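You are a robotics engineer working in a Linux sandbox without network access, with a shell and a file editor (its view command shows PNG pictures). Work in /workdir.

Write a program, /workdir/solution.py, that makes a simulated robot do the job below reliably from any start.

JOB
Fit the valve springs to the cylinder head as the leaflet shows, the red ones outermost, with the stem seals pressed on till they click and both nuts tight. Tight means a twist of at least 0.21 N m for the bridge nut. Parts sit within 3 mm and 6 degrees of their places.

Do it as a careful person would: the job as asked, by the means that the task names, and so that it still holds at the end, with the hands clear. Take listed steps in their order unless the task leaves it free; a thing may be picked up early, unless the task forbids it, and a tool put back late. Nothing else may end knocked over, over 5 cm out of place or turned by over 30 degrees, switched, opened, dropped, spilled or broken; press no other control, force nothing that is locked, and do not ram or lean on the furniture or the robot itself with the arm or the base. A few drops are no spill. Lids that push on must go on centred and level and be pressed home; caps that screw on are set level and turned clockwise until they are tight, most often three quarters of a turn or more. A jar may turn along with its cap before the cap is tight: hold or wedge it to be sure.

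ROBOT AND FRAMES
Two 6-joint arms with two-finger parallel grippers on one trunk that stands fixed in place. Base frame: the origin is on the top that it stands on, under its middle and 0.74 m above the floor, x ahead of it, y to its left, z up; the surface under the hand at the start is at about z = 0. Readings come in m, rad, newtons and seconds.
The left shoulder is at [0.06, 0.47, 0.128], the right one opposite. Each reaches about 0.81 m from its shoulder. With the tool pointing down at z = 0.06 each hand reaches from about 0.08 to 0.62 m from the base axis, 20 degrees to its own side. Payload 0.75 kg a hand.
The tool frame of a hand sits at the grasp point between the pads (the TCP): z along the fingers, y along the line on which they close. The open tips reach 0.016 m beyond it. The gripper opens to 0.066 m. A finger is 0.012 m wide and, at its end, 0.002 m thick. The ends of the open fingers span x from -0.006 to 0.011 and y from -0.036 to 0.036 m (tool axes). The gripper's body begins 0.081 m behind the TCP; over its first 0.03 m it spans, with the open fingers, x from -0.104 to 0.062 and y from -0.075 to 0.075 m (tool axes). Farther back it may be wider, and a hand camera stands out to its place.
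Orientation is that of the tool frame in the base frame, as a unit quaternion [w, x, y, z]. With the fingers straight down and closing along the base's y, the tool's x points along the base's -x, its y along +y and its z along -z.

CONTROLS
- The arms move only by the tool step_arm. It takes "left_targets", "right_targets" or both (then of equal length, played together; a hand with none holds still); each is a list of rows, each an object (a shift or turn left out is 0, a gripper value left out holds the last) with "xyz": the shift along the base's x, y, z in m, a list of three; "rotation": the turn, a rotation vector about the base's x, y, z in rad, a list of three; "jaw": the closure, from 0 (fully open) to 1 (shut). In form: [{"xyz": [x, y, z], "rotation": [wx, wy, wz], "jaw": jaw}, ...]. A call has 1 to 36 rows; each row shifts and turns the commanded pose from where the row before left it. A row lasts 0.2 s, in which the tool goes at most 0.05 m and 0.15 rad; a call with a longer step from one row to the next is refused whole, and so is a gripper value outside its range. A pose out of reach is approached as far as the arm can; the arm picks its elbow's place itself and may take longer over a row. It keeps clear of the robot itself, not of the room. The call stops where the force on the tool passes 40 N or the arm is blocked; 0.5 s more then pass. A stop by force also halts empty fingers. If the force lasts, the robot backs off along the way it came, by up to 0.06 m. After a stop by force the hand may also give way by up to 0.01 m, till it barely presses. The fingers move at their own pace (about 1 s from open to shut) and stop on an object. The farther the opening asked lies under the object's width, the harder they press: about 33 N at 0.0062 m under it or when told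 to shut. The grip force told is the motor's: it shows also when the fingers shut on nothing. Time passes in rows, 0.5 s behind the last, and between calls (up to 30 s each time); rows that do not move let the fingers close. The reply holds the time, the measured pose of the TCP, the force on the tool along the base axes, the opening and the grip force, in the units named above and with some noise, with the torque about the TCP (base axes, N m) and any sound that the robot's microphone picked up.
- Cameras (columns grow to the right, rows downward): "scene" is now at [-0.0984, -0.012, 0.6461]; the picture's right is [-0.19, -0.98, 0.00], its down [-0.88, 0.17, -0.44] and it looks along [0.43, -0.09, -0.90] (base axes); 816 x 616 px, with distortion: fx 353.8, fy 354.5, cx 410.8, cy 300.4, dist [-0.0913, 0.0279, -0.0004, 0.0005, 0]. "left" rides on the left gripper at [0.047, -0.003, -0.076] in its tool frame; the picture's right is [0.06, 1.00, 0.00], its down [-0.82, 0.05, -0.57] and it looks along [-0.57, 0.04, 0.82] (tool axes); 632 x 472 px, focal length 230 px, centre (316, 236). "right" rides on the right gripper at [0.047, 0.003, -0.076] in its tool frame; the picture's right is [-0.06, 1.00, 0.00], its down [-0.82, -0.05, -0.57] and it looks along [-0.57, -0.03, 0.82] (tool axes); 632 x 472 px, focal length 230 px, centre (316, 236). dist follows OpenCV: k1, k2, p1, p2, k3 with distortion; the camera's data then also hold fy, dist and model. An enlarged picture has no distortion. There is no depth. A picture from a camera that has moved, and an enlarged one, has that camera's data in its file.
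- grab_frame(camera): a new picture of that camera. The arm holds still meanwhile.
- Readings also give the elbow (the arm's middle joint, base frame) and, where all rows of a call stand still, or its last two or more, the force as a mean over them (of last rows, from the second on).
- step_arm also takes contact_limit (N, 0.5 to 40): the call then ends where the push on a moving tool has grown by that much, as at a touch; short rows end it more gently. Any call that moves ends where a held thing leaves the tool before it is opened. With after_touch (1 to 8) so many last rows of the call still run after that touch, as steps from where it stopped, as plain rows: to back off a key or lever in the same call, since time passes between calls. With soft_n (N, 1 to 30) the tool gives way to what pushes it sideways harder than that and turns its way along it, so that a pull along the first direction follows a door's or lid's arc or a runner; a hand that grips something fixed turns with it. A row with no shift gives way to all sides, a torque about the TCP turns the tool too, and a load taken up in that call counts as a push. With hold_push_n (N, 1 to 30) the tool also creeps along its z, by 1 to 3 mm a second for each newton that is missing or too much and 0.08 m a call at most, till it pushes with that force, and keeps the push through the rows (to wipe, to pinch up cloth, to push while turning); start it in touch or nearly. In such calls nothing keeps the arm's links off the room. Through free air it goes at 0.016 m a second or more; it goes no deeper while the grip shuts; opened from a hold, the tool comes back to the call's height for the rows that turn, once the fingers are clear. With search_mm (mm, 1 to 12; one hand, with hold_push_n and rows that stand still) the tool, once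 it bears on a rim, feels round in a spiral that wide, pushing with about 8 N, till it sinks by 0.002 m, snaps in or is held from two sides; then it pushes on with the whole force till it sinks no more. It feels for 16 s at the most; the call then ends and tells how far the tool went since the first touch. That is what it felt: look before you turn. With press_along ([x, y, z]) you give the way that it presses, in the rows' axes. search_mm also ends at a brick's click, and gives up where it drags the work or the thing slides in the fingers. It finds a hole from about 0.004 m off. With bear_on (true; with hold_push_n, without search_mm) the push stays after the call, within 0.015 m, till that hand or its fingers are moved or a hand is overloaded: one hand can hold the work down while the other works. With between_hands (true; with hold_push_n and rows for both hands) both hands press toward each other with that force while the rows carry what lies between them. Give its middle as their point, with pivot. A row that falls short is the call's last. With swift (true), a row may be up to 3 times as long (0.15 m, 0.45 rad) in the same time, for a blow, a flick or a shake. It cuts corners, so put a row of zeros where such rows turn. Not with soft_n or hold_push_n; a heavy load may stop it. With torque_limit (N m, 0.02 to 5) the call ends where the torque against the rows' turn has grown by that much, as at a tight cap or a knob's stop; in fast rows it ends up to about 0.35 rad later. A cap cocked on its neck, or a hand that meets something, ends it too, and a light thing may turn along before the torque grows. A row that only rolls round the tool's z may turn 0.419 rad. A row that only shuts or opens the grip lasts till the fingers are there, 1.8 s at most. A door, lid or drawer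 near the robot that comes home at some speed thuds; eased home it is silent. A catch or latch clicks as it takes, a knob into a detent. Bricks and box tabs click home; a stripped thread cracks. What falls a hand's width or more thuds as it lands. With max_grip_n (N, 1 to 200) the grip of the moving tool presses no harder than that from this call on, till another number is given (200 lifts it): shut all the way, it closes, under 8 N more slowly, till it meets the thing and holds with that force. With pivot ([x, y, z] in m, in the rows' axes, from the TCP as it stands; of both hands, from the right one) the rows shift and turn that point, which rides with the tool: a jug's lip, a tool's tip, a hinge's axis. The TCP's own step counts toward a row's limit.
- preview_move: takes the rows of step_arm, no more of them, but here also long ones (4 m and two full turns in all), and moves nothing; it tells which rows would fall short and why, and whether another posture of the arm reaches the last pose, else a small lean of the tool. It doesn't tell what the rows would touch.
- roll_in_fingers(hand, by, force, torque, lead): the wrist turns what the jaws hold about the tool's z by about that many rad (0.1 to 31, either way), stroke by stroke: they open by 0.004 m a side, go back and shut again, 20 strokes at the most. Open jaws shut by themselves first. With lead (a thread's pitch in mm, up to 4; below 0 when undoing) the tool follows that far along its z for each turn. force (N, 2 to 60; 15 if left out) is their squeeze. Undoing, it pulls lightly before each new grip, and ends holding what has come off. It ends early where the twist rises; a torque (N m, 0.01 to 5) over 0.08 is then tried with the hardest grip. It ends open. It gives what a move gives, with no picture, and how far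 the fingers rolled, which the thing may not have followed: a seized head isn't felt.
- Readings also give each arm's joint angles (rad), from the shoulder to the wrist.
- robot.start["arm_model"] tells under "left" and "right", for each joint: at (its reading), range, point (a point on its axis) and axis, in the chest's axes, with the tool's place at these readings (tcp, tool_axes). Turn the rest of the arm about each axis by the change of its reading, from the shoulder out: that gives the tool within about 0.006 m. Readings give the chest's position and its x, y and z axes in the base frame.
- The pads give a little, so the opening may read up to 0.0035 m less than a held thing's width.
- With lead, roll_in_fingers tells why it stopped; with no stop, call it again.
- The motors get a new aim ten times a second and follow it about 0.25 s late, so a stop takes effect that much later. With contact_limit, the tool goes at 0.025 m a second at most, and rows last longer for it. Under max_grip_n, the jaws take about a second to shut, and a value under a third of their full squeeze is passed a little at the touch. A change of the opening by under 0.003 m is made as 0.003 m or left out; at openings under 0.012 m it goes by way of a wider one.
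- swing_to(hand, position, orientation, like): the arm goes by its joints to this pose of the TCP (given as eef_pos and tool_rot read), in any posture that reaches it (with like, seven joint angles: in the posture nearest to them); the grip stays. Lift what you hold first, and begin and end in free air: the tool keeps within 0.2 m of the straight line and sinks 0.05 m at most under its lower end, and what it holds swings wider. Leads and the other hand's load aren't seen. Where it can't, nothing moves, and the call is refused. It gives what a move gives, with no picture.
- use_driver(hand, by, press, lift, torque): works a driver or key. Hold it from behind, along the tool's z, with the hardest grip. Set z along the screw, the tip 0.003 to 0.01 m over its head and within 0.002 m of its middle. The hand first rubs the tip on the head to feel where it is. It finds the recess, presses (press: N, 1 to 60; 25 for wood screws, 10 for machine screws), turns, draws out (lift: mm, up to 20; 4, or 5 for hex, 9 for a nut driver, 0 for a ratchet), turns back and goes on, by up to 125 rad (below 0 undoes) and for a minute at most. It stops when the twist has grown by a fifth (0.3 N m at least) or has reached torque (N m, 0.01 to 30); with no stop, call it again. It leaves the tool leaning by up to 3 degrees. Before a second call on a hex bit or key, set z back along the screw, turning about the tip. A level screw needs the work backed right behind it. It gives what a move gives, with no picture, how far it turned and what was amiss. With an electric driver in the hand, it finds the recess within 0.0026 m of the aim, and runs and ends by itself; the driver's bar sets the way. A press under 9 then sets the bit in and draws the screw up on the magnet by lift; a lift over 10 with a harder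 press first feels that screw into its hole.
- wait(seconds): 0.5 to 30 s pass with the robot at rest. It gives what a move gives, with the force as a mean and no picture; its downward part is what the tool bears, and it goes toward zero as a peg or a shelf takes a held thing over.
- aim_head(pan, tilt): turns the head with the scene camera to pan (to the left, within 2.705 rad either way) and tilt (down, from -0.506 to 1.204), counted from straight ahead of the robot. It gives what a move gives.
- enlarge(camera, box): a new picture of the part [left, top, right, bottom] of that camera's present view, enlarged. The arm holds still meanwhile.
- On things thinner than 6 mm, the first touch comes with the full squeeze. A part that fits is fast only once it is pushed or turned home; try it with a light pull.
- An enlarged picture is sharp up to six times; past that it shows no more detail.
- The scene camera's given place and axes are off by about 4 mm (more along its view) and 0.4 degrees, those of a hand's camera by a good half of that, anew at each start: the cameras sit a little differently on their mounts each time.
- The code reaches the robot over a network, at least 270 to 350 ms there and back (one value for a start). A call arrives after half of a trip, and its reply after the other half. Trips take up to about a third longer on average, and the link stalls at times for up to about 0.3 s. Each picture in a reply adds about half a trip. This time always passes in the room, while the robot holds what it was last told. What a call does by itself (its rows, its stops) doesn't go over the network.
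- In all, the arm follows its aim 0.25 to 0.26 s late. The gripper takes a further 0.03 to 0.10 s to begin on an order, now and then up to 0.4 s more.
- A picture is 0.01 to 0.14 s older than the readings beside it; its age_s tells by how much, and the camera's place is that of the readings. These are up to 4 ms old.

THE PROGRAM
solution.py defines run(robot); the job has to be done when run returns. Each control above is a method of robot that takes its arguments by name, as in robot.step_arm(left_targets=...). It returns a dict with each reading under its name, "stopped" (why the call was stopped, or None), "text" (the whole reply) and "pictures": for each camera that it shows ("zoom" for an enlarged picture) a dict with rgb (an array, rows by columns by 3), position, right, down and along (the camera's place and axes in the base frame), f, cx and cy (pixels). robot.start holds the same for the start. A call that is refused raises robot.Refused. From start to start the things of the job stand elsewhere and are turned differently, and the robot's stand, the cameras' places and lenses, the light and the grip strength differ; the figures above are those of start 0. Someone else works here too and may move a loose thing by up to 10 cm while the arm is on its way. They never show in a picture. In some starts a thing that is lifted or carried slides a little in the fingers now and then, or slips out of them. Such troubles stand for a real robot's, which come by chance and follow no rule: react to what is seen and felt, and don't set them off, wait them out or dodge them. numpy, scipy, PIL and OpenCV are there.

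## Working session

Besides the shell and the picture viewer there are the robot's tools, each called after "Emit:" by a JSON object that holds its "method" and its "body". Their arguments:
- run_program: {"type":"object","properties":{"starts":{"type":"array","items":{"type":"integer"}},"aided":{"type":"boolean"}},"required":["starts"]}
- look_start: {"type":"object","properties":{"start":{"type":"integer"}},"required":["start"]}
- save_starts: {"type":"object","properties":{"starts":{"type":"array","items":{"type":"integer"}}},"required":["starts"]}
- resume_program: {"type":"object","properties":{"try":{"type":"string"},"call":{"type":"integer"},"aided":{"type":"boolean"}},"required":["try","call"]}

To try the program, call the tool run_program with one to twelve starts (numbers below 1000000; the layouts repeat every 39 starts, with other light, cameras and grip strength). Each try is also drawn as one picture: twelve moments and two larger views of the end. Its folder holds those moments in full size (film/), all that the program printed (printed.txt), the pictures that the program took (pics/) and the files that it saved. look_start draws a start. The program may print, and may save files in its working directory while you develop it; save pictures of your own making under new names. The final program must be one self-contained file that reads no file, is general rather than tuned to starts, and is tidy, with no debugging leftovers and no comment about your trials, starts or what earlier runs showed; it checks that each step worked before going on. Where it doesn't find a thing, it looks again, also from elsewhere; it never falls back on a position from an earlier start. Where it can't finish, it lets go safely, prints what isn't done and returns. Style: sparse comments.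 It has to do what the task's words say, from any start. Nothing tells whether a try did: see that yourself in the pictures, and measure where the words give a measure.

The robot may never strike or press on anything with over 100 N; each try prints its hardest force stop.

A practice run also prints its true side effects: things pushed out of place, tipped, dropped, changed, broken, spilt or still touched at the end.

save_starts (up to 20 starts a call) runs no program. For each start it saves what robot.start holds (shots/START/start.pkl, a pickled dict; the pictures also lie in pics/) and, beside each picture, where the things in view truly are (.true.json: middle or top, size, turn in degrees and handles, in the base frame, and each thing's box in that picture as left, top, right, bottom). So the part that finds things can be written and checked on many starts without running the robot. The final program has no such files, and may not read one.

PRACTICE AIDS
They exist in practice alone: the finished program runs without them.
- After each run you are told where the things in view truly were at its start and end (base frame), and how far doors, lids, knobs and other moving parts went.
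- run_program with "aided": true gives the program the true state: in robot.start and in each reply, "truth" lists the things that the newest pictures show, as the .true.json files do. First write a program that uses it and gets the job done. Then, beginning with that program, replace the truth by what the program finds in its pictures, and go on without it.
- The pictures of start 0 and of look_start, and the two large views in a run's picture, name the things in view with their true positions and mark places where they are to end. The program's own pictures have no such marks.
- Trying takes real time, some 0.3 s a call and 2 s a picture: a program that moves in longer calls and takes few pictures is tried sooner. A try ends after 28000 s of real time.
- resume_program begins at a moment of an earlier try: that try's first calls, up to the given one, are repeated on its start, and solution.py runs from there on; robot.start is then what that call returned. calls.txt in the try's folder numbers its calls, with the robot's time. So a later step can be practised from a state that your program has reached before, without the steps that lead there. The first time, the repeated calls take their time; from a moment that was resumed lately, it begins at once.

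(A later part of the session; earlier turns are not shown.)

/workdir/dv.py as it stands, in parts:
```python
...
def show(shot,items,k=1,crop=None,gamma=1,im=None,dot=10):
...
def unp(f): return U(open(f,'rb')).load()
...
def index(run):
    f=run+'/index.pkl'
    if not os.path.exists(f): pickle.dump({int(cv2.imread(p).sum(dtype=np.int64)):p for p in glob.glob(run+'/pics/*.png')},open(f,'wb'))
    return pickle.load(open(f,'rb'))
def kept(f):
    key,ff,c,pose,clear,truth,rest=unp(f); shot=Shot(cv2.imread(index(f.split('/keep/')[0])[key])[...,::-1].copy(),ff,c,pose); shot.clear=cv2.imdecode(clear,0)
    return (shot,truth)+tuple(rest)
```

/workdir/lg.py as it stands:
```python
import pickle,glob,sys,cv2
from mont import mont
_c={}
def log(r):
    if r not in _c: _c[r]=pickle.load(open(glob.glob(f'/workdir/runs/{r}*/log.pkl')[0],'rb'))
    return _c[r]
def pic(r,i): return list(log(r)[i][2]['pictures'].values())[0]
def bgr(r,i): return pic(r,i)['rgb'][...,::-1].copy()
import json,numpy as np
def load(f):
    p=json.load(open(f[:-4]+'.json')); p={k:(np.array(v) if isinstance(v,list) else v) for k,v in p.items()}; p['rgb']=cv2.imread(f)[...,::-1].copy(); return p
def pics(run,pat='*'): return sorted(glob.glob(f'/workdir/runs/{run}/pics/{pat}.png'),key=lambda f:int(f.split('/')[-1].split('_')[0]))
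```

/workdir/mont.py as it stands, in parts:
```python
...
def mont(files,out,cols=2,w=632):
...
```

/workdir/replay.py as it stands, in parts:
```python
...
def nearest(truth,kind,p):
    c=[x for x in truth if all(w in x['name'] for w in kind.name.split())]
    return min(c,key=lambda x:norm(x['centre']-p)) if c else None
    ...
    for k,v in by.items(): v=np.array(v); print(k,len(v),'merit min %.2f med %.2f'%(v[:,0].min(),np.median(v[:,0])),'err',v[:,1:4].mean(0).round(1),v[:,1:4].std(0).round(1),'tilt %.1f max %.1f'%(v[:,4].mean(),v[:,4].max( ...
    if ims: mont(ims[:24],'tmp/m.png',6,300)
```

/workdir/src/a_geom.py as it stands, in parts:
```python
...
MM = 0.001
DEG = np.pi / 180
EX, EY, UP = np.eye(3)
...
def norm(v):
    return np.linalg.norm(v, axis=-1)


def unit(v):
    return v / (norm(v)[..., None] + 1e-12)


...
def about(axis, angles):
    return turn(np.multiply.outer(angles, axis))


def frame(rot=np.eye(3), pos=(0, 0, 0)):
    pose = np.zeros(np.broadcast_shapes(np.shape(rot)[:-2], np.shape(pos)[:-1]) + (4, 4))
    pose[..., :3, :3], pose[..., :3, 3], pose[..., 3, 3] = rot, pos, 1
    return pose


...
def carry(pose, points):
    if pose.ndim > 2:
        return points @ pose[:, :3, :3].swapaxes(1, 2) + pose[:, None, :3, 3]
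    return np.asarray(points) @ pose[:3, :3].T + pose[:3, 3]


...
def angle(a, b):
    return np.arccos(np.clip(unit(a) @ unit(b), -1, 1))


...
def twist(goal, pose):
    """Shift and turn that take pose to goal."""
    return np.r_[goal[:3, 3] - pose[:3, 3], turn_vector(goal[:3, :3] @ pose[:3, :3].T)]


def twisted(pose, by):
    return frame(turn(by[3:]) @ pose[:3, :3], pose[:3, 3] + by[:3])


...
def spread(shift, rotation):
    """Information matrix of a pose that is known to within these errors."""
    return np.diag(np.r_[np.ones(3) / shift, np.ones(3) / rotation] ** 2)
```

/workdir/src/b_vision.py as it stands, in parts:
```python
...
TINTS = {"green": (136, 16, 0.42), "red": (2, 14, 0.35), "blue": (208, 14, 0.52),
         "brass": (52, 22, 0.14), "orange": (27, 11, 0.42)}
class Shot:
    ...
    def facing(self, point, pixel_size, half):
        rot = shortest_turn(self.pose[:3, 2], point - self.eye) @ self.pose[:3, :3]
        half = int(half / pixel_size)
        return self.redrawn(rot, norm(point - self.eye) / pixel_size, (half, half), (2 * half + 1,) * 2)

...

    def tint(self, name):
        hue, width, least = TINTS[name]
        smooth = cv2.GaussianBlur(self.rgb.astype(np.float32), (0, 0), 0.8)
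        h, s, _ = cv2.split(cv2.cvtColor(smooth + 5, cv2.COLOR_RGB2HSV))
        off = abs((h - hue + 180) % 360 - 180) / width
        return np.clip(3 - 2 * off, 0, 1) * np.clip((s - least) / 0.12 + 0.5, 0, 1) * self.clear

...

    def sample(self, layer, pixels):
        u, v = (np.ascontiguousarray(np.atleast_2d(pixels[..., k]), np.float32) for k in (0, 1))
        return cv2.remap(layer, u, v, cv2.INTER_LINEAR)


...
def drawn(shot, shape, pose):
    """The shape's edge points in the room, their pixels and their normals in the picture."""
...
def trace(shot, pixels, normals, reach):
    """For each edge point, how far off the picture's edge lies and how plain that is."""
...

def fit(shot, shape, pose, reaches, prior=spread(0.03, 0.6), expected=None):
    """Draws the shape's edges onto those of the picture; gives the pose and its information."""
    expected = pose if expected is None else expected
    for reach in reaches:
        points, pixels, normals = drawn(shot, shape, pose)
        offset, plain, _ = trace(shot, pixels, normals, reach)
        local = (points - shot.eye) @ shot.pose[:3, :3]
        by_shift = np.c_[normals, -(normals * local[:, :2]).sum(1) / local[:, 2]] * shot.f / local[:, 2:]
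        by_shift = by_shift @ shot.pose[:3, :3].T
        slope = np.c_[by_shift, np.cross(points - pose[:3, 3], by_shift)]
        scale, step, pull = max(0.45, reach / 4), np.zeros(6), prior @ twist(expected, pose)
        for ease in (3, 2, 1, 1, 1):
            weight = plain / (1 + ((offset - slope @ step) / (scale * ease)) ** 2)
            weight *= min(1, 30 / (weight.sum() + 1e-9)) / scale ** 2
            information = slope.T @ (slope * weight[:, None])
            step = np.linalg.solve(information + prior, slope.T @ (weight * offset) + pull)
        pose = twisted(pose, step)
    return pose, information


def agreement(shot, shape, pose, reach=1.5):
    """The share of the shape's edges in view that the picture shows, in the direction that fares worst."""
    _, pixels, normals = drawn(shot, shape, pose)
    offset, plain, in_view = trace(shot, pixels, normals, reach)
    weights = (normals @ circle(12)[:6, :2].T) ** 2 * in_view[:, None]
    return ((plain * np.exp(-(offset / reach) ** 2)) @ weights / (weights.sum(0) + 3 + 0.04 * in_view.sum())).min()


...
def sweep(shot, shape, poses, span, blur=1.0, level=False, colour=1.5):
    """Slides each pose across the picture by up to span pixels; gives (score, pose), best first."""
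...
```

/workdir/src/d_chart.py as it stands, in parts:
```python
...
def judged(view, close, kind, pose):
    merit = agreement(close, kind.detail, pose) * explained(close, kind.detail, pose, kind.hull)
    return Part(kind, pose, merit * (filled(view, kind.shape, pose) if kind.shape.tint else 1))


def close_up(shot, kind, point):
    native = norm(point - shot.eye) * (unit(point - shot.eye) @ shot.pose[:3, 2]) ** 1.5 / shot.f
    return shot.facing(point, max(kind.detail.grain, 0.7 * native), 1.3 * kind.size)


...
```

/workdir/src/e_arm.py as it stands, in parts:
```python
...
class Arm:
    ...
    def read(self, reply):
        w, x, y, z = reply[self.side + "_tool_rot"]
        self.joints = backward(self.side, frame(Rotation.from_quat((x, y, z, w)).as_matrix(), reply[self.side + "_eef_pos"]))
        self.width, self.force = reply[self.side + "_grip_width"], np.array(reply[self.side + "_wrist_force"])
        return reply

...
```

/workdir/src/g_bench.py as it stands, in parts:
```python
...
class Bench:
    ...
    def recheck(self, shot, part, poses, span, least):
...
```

```bash
cd /workdir && mkdir -p old/c3 && cp src/*.py old/c3/ && cat dv.py && ls runs/013*/keep runs/016*/keep | grep -c recheck; free -m; nproc
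```

```text
# development helpers around the sources
import sys,glob,time; sys.path.insert(0,'/workdir')
from lg import *
for _f in sorted(glob.glob('/workdir/src/[a-y]_*.py')): exec(compile(open(_f).read(),_f,'exec'))
def note(*a): print(*a)
def draw(*a): pass
np.set_printoptions(precision=3,suppress=True,linewidth=170)
def qm(q): return Rotation.from_quat([q[1],q[2],q[3],q[0]]).as_matrix()
def toolpose(r,h): return frame(qm(r[h+'_tool_rot']),r[h+'_eef_pos'])
def show(shot,items,k=1,crop=None,gamma=1,im=None,dot=10):
    im=cv2.resize((255*(shot.rgb[...,::-1]/255.)**gamma).astype('u1'),None,fx=k,fy=k,interpolation=cv2.INTER_CUBIC); al=[]
    for j,(shape,pose) in enumerate(items):
        _,px,_=drawn(shot,shape,pose); ok=shot.sample(shot.clear,px)[0]>0; al.append(px)
        for u,o in zip((px+0.5)*k-0.5,ok):
            if abs(u).max()<5000: cv2.circle(im,tuple((u*16).round().astype(int).tolist()),dot,[(255,0,255),(0,255,255),(255,255,0)][j%3] if o else (128,128,128),-1,cv2.LINE_AA,4)
    if crop:
        px=np.vstack(al)*k; c=(px.max(0)+px.min(0))/2; h=max(np.ptp(px,axis=0)/[4/3,1])/2*crop
        im=cv2.getRectSubPix(im,(int(h*8/3),int(2*h)),tuple(map(float,c)))
    return im
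def bundle(make,g,free,obs,reaches,sig=None,prior=spread(0.02,0.3)):
    """obs: list of [shots-with-args, pose]; make(g,arg)->shape.  Parameters by numeric slopes at the matched points."""
    g0=dict(g); P0=[o[1] for o in obs]
    for reach in reaches:
        nf=len(free); N=nf+6*len(obs); H=np.zeros((N,N)); b=np.zeros(N); med=[]; cache={}
        def mk(k,arg):
            if (k,arg) not in cache: cache[k,arg]=make(g if k is None else {**g,k:g[k]+0.02},arg)
            return cache[k,arg]
        for i,(shots,pose) in enumerate(obs):
            for shot,arg in shots:
                pts,px,n=drawn(shot,mk(None,arg),pose); off,pl,_=trace(shot,px,n,reach); J=np.zeros((len(px),N))
                for j,k in enumerate(free):
                    p2,_,_=drawn(shot,mk(k,arg),pose); d=p2[np.argmin(norm(pts[:,None]-p2[None]),1)]-pts if len(p2)!=len(pts) else p2-pts
                    d[norm(d)>0.08*MM]=0; J[:,j]=((shot.pixels(pts+d)-px)*n).sum(1)/0.02
                for j in range(6):
                    J[:,nf+6*i+j]=((shot.pixels(carry(twisted(pose,np.eye(6)[j]*1e-5)@inv(pose),pts))-px)*n).sum(1)/1e-5
                s=max(0.4,reach/4); w=pl/(1+(off/s)**2)/s**2; H+=J.T@(J*w[:,None]); b+=J.T@(w*off); med+=list(abs(off[pl>0]))
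            sl=slice(nf+6*i,nf+6*i+6); H[sl,sl]+=prior; b[sl]+=prior@twist(P0[i],pose)
        for j,k in enumerate(free):
            s=(sig or {}).get(k,1.0); H[j,j]+=1/s**2; b[j]+=(g0[k]-g[k])/s**2
        x=np.linalg.solve(H,b); g={**g,**{k:g[k]+x[j] for j,k in enumerate(free)}}
        for i,o in enumerate(obs): o[1]=twisted(o[1],x[nf+6*i:nf+6*i+6])
    print('med %.2f'%np.median(med),{k:round(float(g[k]),2) for k in free})
    return g
def keep(*a): pass
def checkpoint(*a,**k): pass
NAMED=dict(HEAD=HEAD, LEAFLET=LEAFLET, B0=BOARDS[0], B1=BOARDS[1], SEAL=SEAL, RED=RED, BLUE=BLUE, RETAINER=RETAINER, NUT=NUT, BRIDGE=BRIDGE, robot=None)
Part.__repr__ = lambda p: "%s %.2f [%.1f %.1f %.1f] t%.0f" % (p.kind.name, p.merit, *p.middle * 1e3, angle(p.pose[:3, 2], UP) / DEG)
class U(pickle.Unpickler):
    def persistent_load(s,k): return globals()[k[6:]] if k.startswith('class:') else NAMED[k]
def unp(f): return U(open(f,'rb')).load()
import os
def index(run):
    f=run+'/index.pkl'
    if not os.path.exists(f): pickle.dump({int(cv2.imread(p).sum(dtype=np.int64)):p for p in glob.glob(run+'/pics/*.png')},open(f,'wb'))
    return pickle.load(open(f,'rb'))
def kept(f):
    key,ff,c,pose,clear,truth,rest=unp(f); shot=Shot(cv2.imread(index(f.split('/keep/')[0])[key])[...,::-1].copy(),ff,c,pose); shot.clear=cv2.imdecode(clear,0)
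    return (shot,truth)+tuple(rest)
549
               total        used        free      shared  buff/cache   available
Mem:            3984         300        3752          13         112        3684
Swap:              0           0           0
2
```

```bash
cd /workdir && cat > tmp/spr_list.py <<'EOF'
from dv import *
from replay import nearest
fs=sorted(glob.glob('runs/01[36]*/keep/*recheck.pkl'))
S=[]
for f in fs:
    key,ff,c,pose,clear,truth,rest=unp(f)
    part,poses,span,solids=rest
    if isinstance(part.kind,Spring) and ff>260:
        S.append(f)
print(len(S))
ims=[]
for f in S:
    shot,truth,part,poses,span,solids=kept(f)
    tt=nearest(truth,part.kind,part.middle)
    v=shot.facing(part.middle,0.35*MM,0.04)
    m=v.tint(part.kind.shape.tint)
    im=np.hstack([(255*(v.rgb[...,::-1]/255.)**0.75).astype('u1'),np.dstack([(m*255).astype('u1'),(m*255).astype('u1'),np.maximum(m*255,(1-v.clear)*90).astype('u1')])])
    cv2.putText(im,'%d %d %.0f'%(len(ims),len(poses),span*1e3),(4,16),0,0.6,(0,255,255),2); ims.append(im)
pickle.dump(S,open('tmp/spr.pkl','wb'))
mont(ims[::max(1,len(ims)//20)][:20],'tmp/m.png',4,460)
EOF
./py tmp/spr_list.py
```

```text
119
```

View /workdir/tmp/m.png

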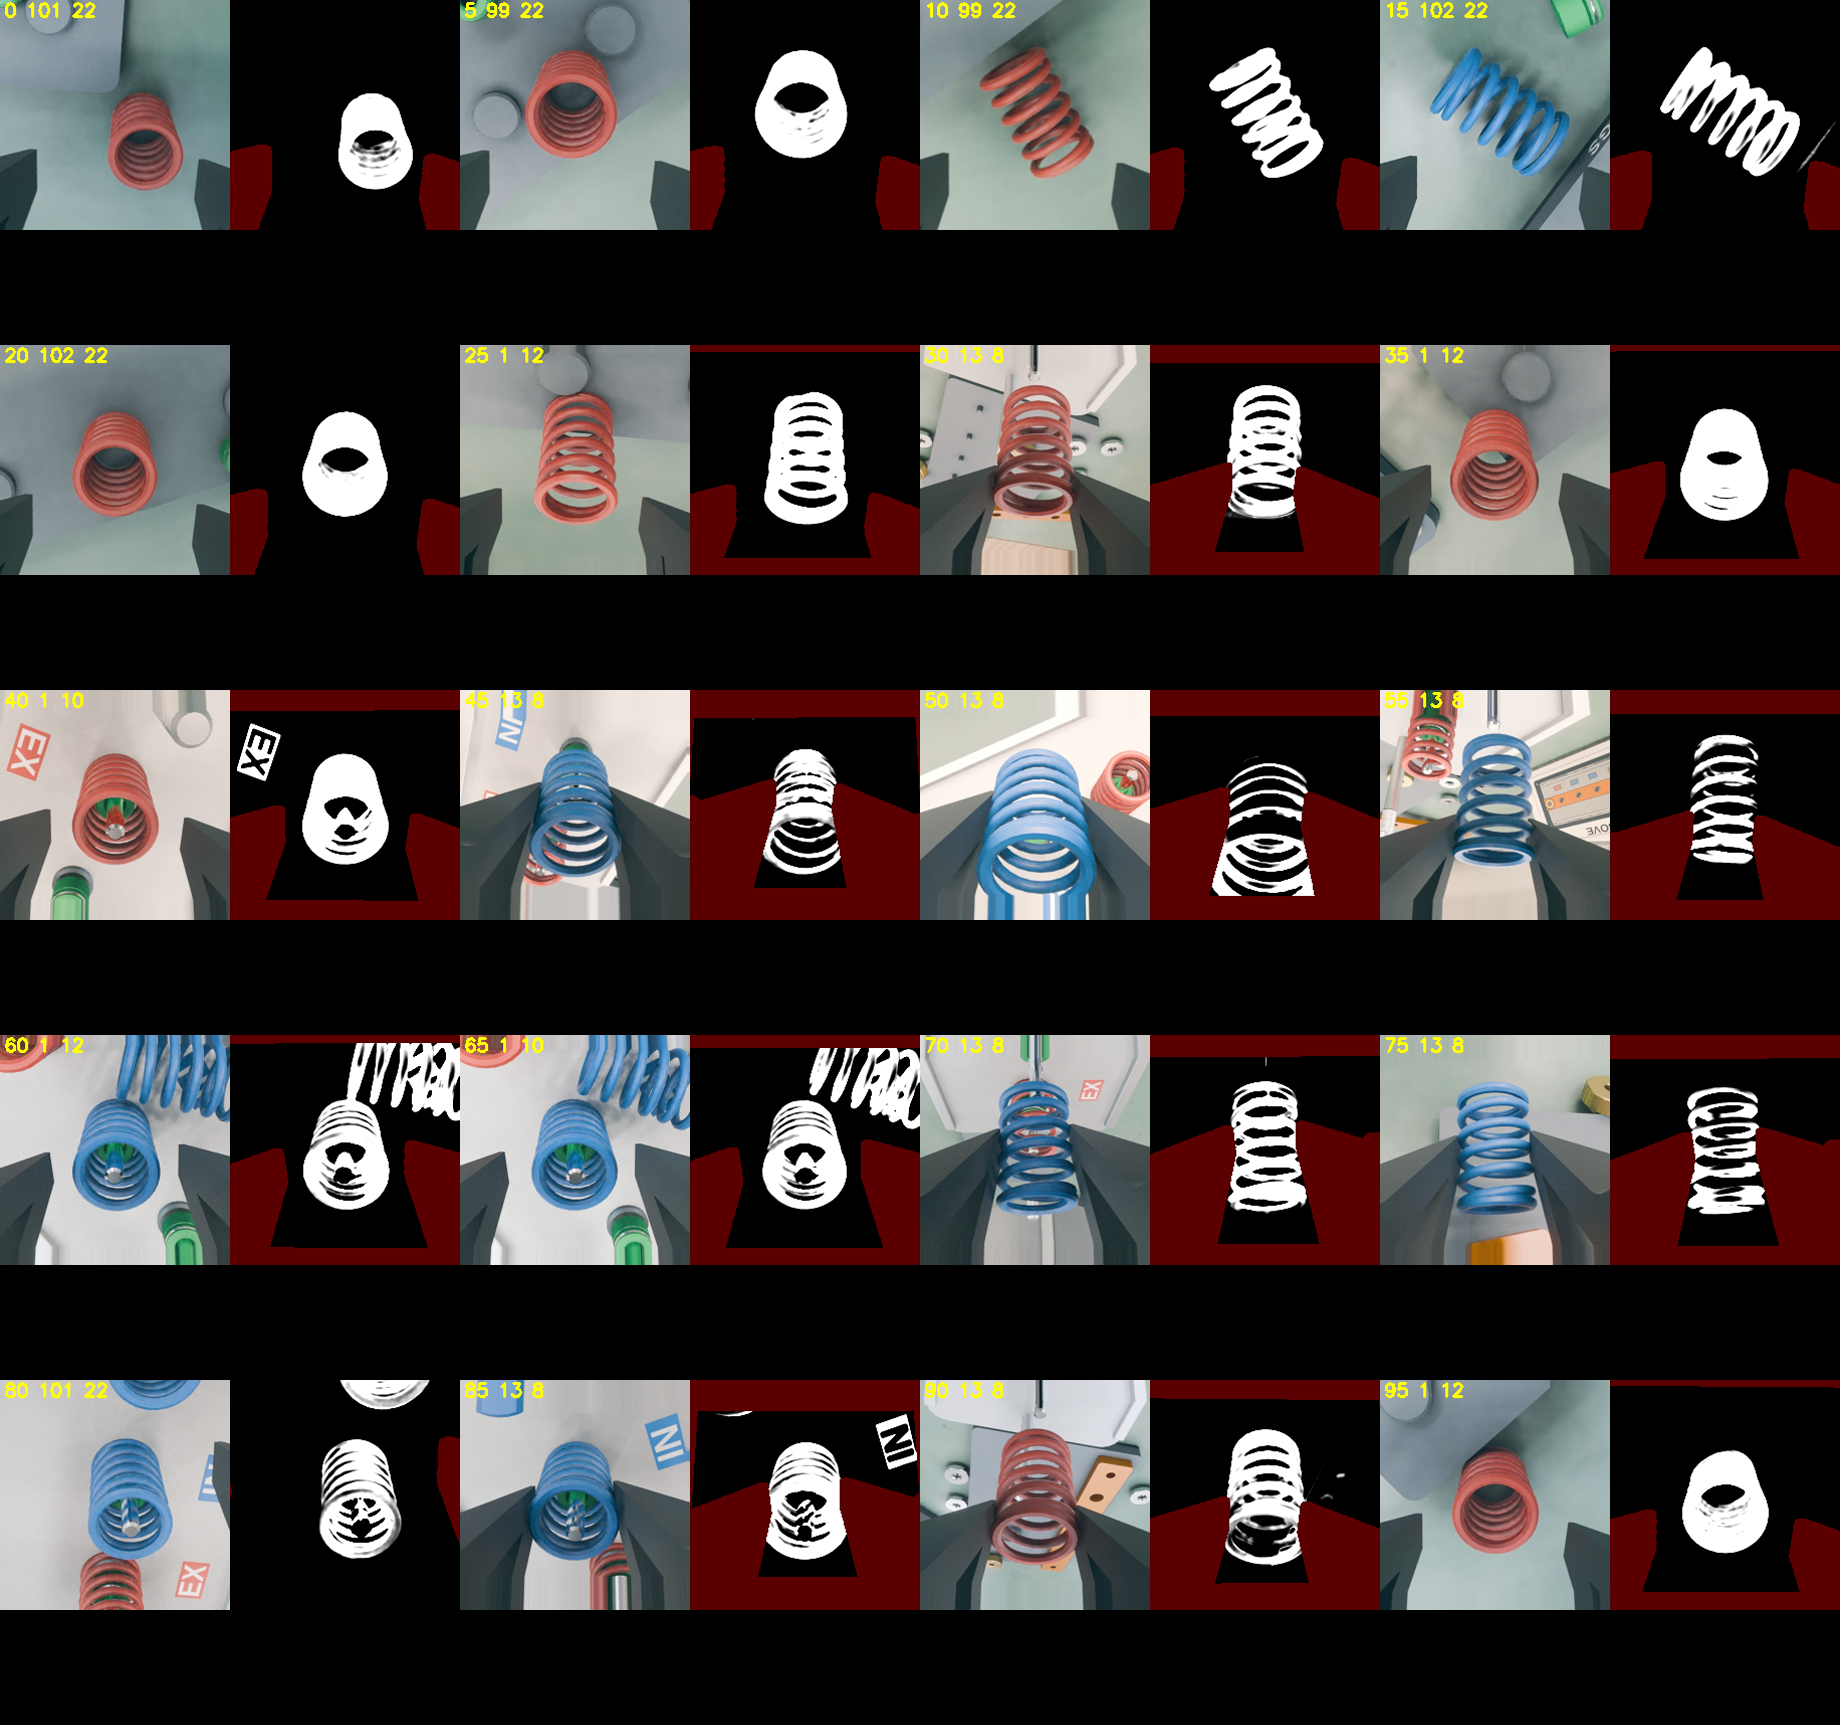

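```bash
cd /workdir && ./py - <<'EOF'
import re
p='src/b_vision.py'; s=open(p).read()
old=s[s.index("def fit(shot"):s.index("def agreement(")]
new='''def pulled(shot, pose, points, normals, offset, trust, scale, prior, expected):
    """One robust step that moves the points' pixels by their offsets; gives the pose and its information."""
    local = (points - shot.eye) @ shot.pose[:3, :3]
    by_shift = np.c_[normals, -(normals * local[:, :2]).sum(1) / local[:, 2]] * shot.f / local[:, 2:]
    by_shift = by_shift @ shot.pose[:3, :3].T
    slope = np.c_[by_shift, np.cross(points - pose[:3, 3], by_shift)]
    step, pull = np.zeros(6), prior @ twist(expected, pose)
    for ease in (3, 2, 1, 1, 1):
        weight = trust / (1 + ((offset - slope @ step) / (scale * ease)) ** 2)
        weight *= min(1, 30 / (weight.sum() + 1e-9)) / scale ** 2
        information = slope.T @ (slope * weight[:, None])
        step = np.linalg.solve(information + prior, slope.T @ (weight * offset) + pull)
    return twisted(pose, step), information


def fit(shot, shape, pose, reaches, prior=spread(0.03, 0.6), expected=None):
    """Draws the shape's edges onto those of the picture; gives the pose and its information."""
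    expected = pose if expected is None else expected
    for reach in reaches:
        points, pixels, normals = drawn(shot, shape, pose)
        offset, plain, _ = trace(shot, pixels, normals, reach)
        pose, information = pulled(shot, pose, points, normals, offset, plain, max(0.45, reach / 4), prior, expected)
    return pose, information


def fit_outline(shot, shape, pose, blot, prior):
    """Draws the shape's outline onto that of a patch."""
    inside = blot.astype(np.uint8)
    beyond = cv2.distanceTransform(1 - inside, cv2.DIST_L2, 5) - cv2.distanceTransform(inside, cv2.DIST_L2, 5)
    beyond, expected = cv2.GaussianBlur(beyond, (0, 0), 1), pose
    clear = cv2.erode(shot.clear, np.ones((5, 5)))
    for scale in (4, 3, 3, 2, 2, 1.5, 1.5, 1, 1, 1):
        corners = carry(pose, shape.hull)
        order = cv2.convexHull(shot.pixels(corners).astype(np.float32), returnPoints=False)[:, 0]
        corners = corners[np.r_[order, order[0]]]
        way = np.r_[0, np.cumsum(norm(np.diff(shot.pixels(corners), axis=0)))]
        points = np.transpose([np.interp(np.linspace(0, way[-1], 80, False), way, column) for column in corners.T])
        pixels = shot.pixels(points)
        normals = unit(np.roll(pixels, -1, 0) - np.roll(pixels, 1, 0))[:, ::-1] * (1, -1)
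        offset = -shot.sample(beyond, pixels)[0]
        facing = (shot.sample(beyond, pixels + normals) - shot.sample(beyond, pixels - normals))[0].clip(0, 2) / 2
        trust = facing * shot.sample(clear, pixels)[0] * shot.sample(clear, pixels + offset[:, None] * normals)[0]
        pose, _ = pulled(shot, pose, points, normals, offset, trust, scale, prior, expected)
    return pose


'''
s=s.replace(old,new)
old=s[s.index("    def tint(self"):s.index("    def sample(")]
new='''    def tint(self, name, pale=False):
        """How far each pixel has this colour; if pale, any will do that stands out well from the rest."""
        hue, width, least = TINTS[name]
        smooth = cv2.GaussianBlur(self.rgb.astype(np.float32), (0, 0), 0.8)
        h, s, _ = cv2.split(cv2.cvtColor(smooth + 5, cv2.COLOR_RGB2HSV))
        alike = np.clip(3 - 2 * abs((h - hue + 180) % 360 - 180) / width, 0, 1)
        if pale:
            least = min(least, 0.3 + 0.55 * np.percentile(alike * s, 65))
        return alike * np.clip((s - least) / 0.12 + 0.5, 0, 1) * self.clear

    def blot(self, name, gap, pale=False):
        """The patches of this colour, with gaps of so many pixels closed."""
        disc = cv2.getStructuringElement(cv2.MORPH_ELLIPSE, (int(gap) | 1,) * 2)
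        mask = cv2.morphologyEx(self.tint(name, pale), cv2.MORPH_CLOSE, disc) > 0.4
        return ndimage.binary_fill_holes(mask).astype(np.float32)

'''
s=s.replace(old,new); open(p,'w').write(s)
EOF
cat > tmp/spr_t.py <<'EOF'
from dv import *
from replay import nearest
import multiprocessing as mp
S=pickle.load(open('tmp/spr.pkl','rb'))
def terr(pose,tt):
    t=angle(pose[:3,2],UP)/DEG; return min(abs(t-tt['tilt']),abs(180-t-tt['tilt']))
def job(i):
    shot,truth,part,poses,span,solids=kept(S[i]); kind=part.kind
    view = shot.facing(np.mean([pose[:3, 3] for pose in poses], 0), kind.pixel, span + 1.3 * kind.size)
    pose=sweep(view,kind.shape,poses,int(span/kind.pixel))[0][1]
    t=time.time()
    v=shot.facing(pose[:3,3],0.5*MM,1.7*kind.size)
    blot=v.blot(kind.shape.tint,17,True)
    p1=fit_outline(v,kind.shape,pose,blot,spread(0.015,0.4))
    close=close_up(shot,kind,p1[:3,3])
    p2=sweep(close,kind.detail,p1@frame(about(UP,np.arange(0,360,15)*DEG)),2,colour=0)[0][1]
    p3=fit(close,kind.detail,p2,(3,2.5,2,1.5,1.5),spread(0.006,0.2))[0]
    m=judged(view,close,kind,p3).merit; dt=time.time()-t
    tt=nearest(truth,kind,p3[:3,3])
    im=np.hstack([show(v,[(kind.shape,p1)],230/len(v.rgb),dot=8,gamma=0.75)//np.where(cv2.resize(blot,(230,230))>0.5,1,2).astype('u1')[...,None],show(close,[(kind.detail,p3)],230/len(close.rgb),dot=8,gamma=0.75)])
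    cv2.putText(im,'%d'%i,(4,16),0,0.6,(0,255,255),2)
    return i,len(poses),m,terr(pose,tt),terr(p1,tt),terr(p3,tt),(p1[:3,3]-tt['centre'])*1e3,(p3[:3,3]-tt['centre'])*1e3,dt,im
with mp.Pool(2) as P: R=P.map(job,range(len(S)))
a=np.array([r[2:6] for r in R]); print('median',np.median(a,0),'90%',np.percentile(a,90,0),'dt',np.mean([r[8] for r in R]))
bad=[r for r in R if r[2]<0.2 or r[5]>3 or abs(r[7][2])>2.5]
for r in bad: print(r[0],r[1],'m %.2f tilt err %.1f %.1f %.1f'%r[2:6],r[6].round(1),r[7].round(1))
mont([r[9] for r in bad][:24],'tmp/m.png',4,460)
EOF
./py tmp/spr_t.py; grep -n "def mont" -A12 lg.py
```

```text
median [0.26  1.647 1.502 0.463] 90% [ 0.383 14.894  9.623  9.914] dt 0.23693095335439474
0 101 m 0.11 tilt err 25.9 44.7 44.2 [ 8.2 -1.6 -7.5] [ 8.  -1.5 -6.7]
3 102 m 0.13 tilt err 7.0 5.2 2.5 [-1.1 -2.1 -0.6] [-0.2 -3.3 -1.9]
8 102 m 0.08 tilt err 9.7 13.3 12.1 [ 5.7 -0.4  0.7] [ 5.4 -0.4  2.6]
15 102 m 0.07 tilt err 41.2 23.3 22.9 [ 2.3 -1.1 -3.8] [ 2.2 -0.8 -4. ]
21 99 m 0.26 tilt err 0.4 0.4 1.4 [0.3 2.7 2.5] [0.2 2.6 2.7]
22 99 m 0.07 tilt err 62.4 27.3 27.0 [ 3.6 -0.5 -8.2] [ 4.2 -0.8 -8.5]
23 104 m 0.03 tilt err 6.3 27.2 28.2 [ 1.2  3.2 11.7] [ 1.5  4.  14.5]
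37 13 m 0.26 tilt err 4.1 3.6 3.9 [-1.5 -7.1 -3.2] [-1.3 -7.4 -3.3]
43 13 m 0.16 tilt err 1.6 1.9 0.4 [ 4.3 -6.3 -2.5] [ 3.5 -6.2 -1.3]
45 13 m 0.17 tilt err 7.6 0.8 0.1 [-3.5 -6.1 -1.4] [-3.6 -5.5 -0.4]
46 13 m 0.15 tilt err 4.1 2.9 2.6 [-3.4 -7.7 -2.8] [-3.5 -6.7 -1.7]
47 13 m 0.18 tilt err 6.4 2.9 2.0 [-3.  -7.5 -3.6] [-3.6 -6.2 -2.3]
48 13 m 0.11 tilt err 5.5 0.5 0.6 [-2.8 -8.3 -3.5] [-2.9 -8.  -2.9]
49 13 m 0.16 tilt err 1.3 1.3 1.5 [-3.7 -5.4 -1. ] [-3.8 -4.7 -1.2]
50 13 m 0.06 tilt err 2.0 19.2 19.2 [ -7.4  -5.5 -11.1] [ -7.3  -5.5 -13. ]
52 103 m 0.06 tilt err 19.4 19.6 20.5 [-0.8 -7.3 -5.4] [-0.8 -6.6 -4.1]
54 13 m 0.15 tilt err 0.4 4.2 3.2 [ 1.5 -3.1 -1.2] [ 1.6 -3.2 -2.3]
58 1 m 0.12 tilt err 0.5 1.0 1.9 [-3.7 -5.8 -2.8] [-4.2 -5.  -2.3]
61 13 m 0.19 tilt err 0.4 6.1 6.9 [-2.8 -2.9 -5.1] [-2.3 -2.5 -5.5]
62 13 m 0.24 tilt err 4.5 3.6 3.3 [-2.3 -3.2 -4.3] [-2.5 -3.9 -3.4]
63 13 m 0.20 tilt err 11.9 6.0 6.8 [-2.  -1.7 -4.8] [-2.1 -1.6 -4.7]
64 13 m 0.20 tilt err 1.2 2.1 1.8 [-4.9 -6.1  0.1] [-4.9 -6.8  1.4]
66 100 m 0.13 tilt err 0.1 4.5 2.5 [-2.9 -1.6 -5.4] [-4.3 -3.7 -1.5]
67 1 m 0.15 tilt err 0.1 1.6 2.2 [-3.  -4.6 -4.1] [-3.3 -4.2 -4. ]
71 13 m 0.03 tilt err 42.2 25.9 24.5 [-0.3 19.7  4.9] [-0.6 19.2  5.1]
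73 101 m 0.05 tilt err 16.2 9.2 9.5 [-8.1 -2.9  1.1] [-7.9 -3.8 -0. ]
75 13 m 0.06 tilt err 9.1 11.3 11.7 [-7.8 -5.1 -0.7] [-8.  -4.9 -1.5]
76 13 m 0.10 tilt err 0.1 2.8 0.2 [-0.9 -5.2 -2.6] [-1.6 -5.1 -2.1]
77 13 m 0.09 tilt err 5.6 3.6 3.0 [-1.7 -4.8 -2.6] [-1.8 -4.3 -2.7]
78 13 m 0.05 tilt err 1.2 19.2 19.1 [-3.8 -5.4 -2.7] [-3.6 -5.  -2.9]
79 1 m 0.16 tilt err 0.5 0.3 1.0 [-0.1 -5.1 -1.8] [-1.5 -5.1 -1. ]
82 13 m 0.25 tilt err 0.3 2.3 2.1 [-3.1 -4.9 -3.2] [-3.2 -5.1 -2.6]
84 13 m 0.25 tilt err 14.1 3.5 4.4 [-2.7 -3.3 -3.4] [-2.4 -2.8 -4.1]
90 13 m 0.14 tilt err 0.9 5.7 6.3 [-0.1 -3.5 -2.1] [-0.2 -3.  -2. ]
91 13 m 0.19 tilt err 14.6 3.5 2.4 [-0.5 -2.6 -1.6] [-0.5 -2.1 -1.3]
92 13 m 0.17 tilt err 0.4 2.6 2.7 [-1.  -1.9 -2.5] [-1.3 -0.9 -1.6]
94 100 m 0.26 tilt err 2.5 3.7 3.7 [-2.7 -0.4 -0.4] [-3.1 -0.3  0.4]
95 1 m 0.34 tilt err 0.0 2.8 3.2 [-3.2 -0.   0.1] [-2.4 -0.5 -0.8]
101 13 m 0.18 tilt err 5.7 1.0 0.2 [-2.4 -1.3 -2.5] [-2.5 -0.2 -0.7]
103 101 m 0.09 tilt err 1.4 7.3 7.6 [-3.7 -0.7  0.6] [-3.4 -1.9 -2.1]
105 13 m 0.06 tilt err 7.4 6.4 4.9 [-1.4 -1.5 -1.4] [-2.2 -0.5 -1.5]
106 13 m 0.17 tilt err 1.1 1.5 0.2 [ 0.4 -1.8 -1.5] [-0.6 -0.9 -1.2]
107 13 m 0.09 tilt err 4.9 2.3 2.5 [ 0.3 -1.9 -2.2] [-1.1 -1.1 -1.8]
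108 13 m 0.09 tilt err 1.3 7.5 7.8 [-1.6 -2.6 -1.9] [-1.2 -1.8 -1.4]
109 13 m 0.08 tilt err 2.3 6.5 5.4 [-2.8 -2.3 -1.9] [-2.5 -2.2 -2.1]
110 13 m 0.02 tilt err 0.7 26.9 26.9 [  3.6 -14.7   2.7] [  4.  -13.7   3.3]
111 100 m 0.00 tilt err 4.2 51.9 50.4 [311.4 -63.1  24.6] [309.  -61.8  28.8]
114 13 m 0.23 tilt err 0.2 4.2 3.5 [ 0.3  2.3 -3.6] [ 0.4  2.3 -3.3]
115 13 m 0.24 tilt err 6.7 3.0 3.1 [-0.2  2.7 -3.3] [-0.2  2.6 -3. ]
116 13 m 0.20 tilt err 12.7 4.3 4.1 [ 0.   3.2 -3.5] [-0.2  2.7 -3. ]
```

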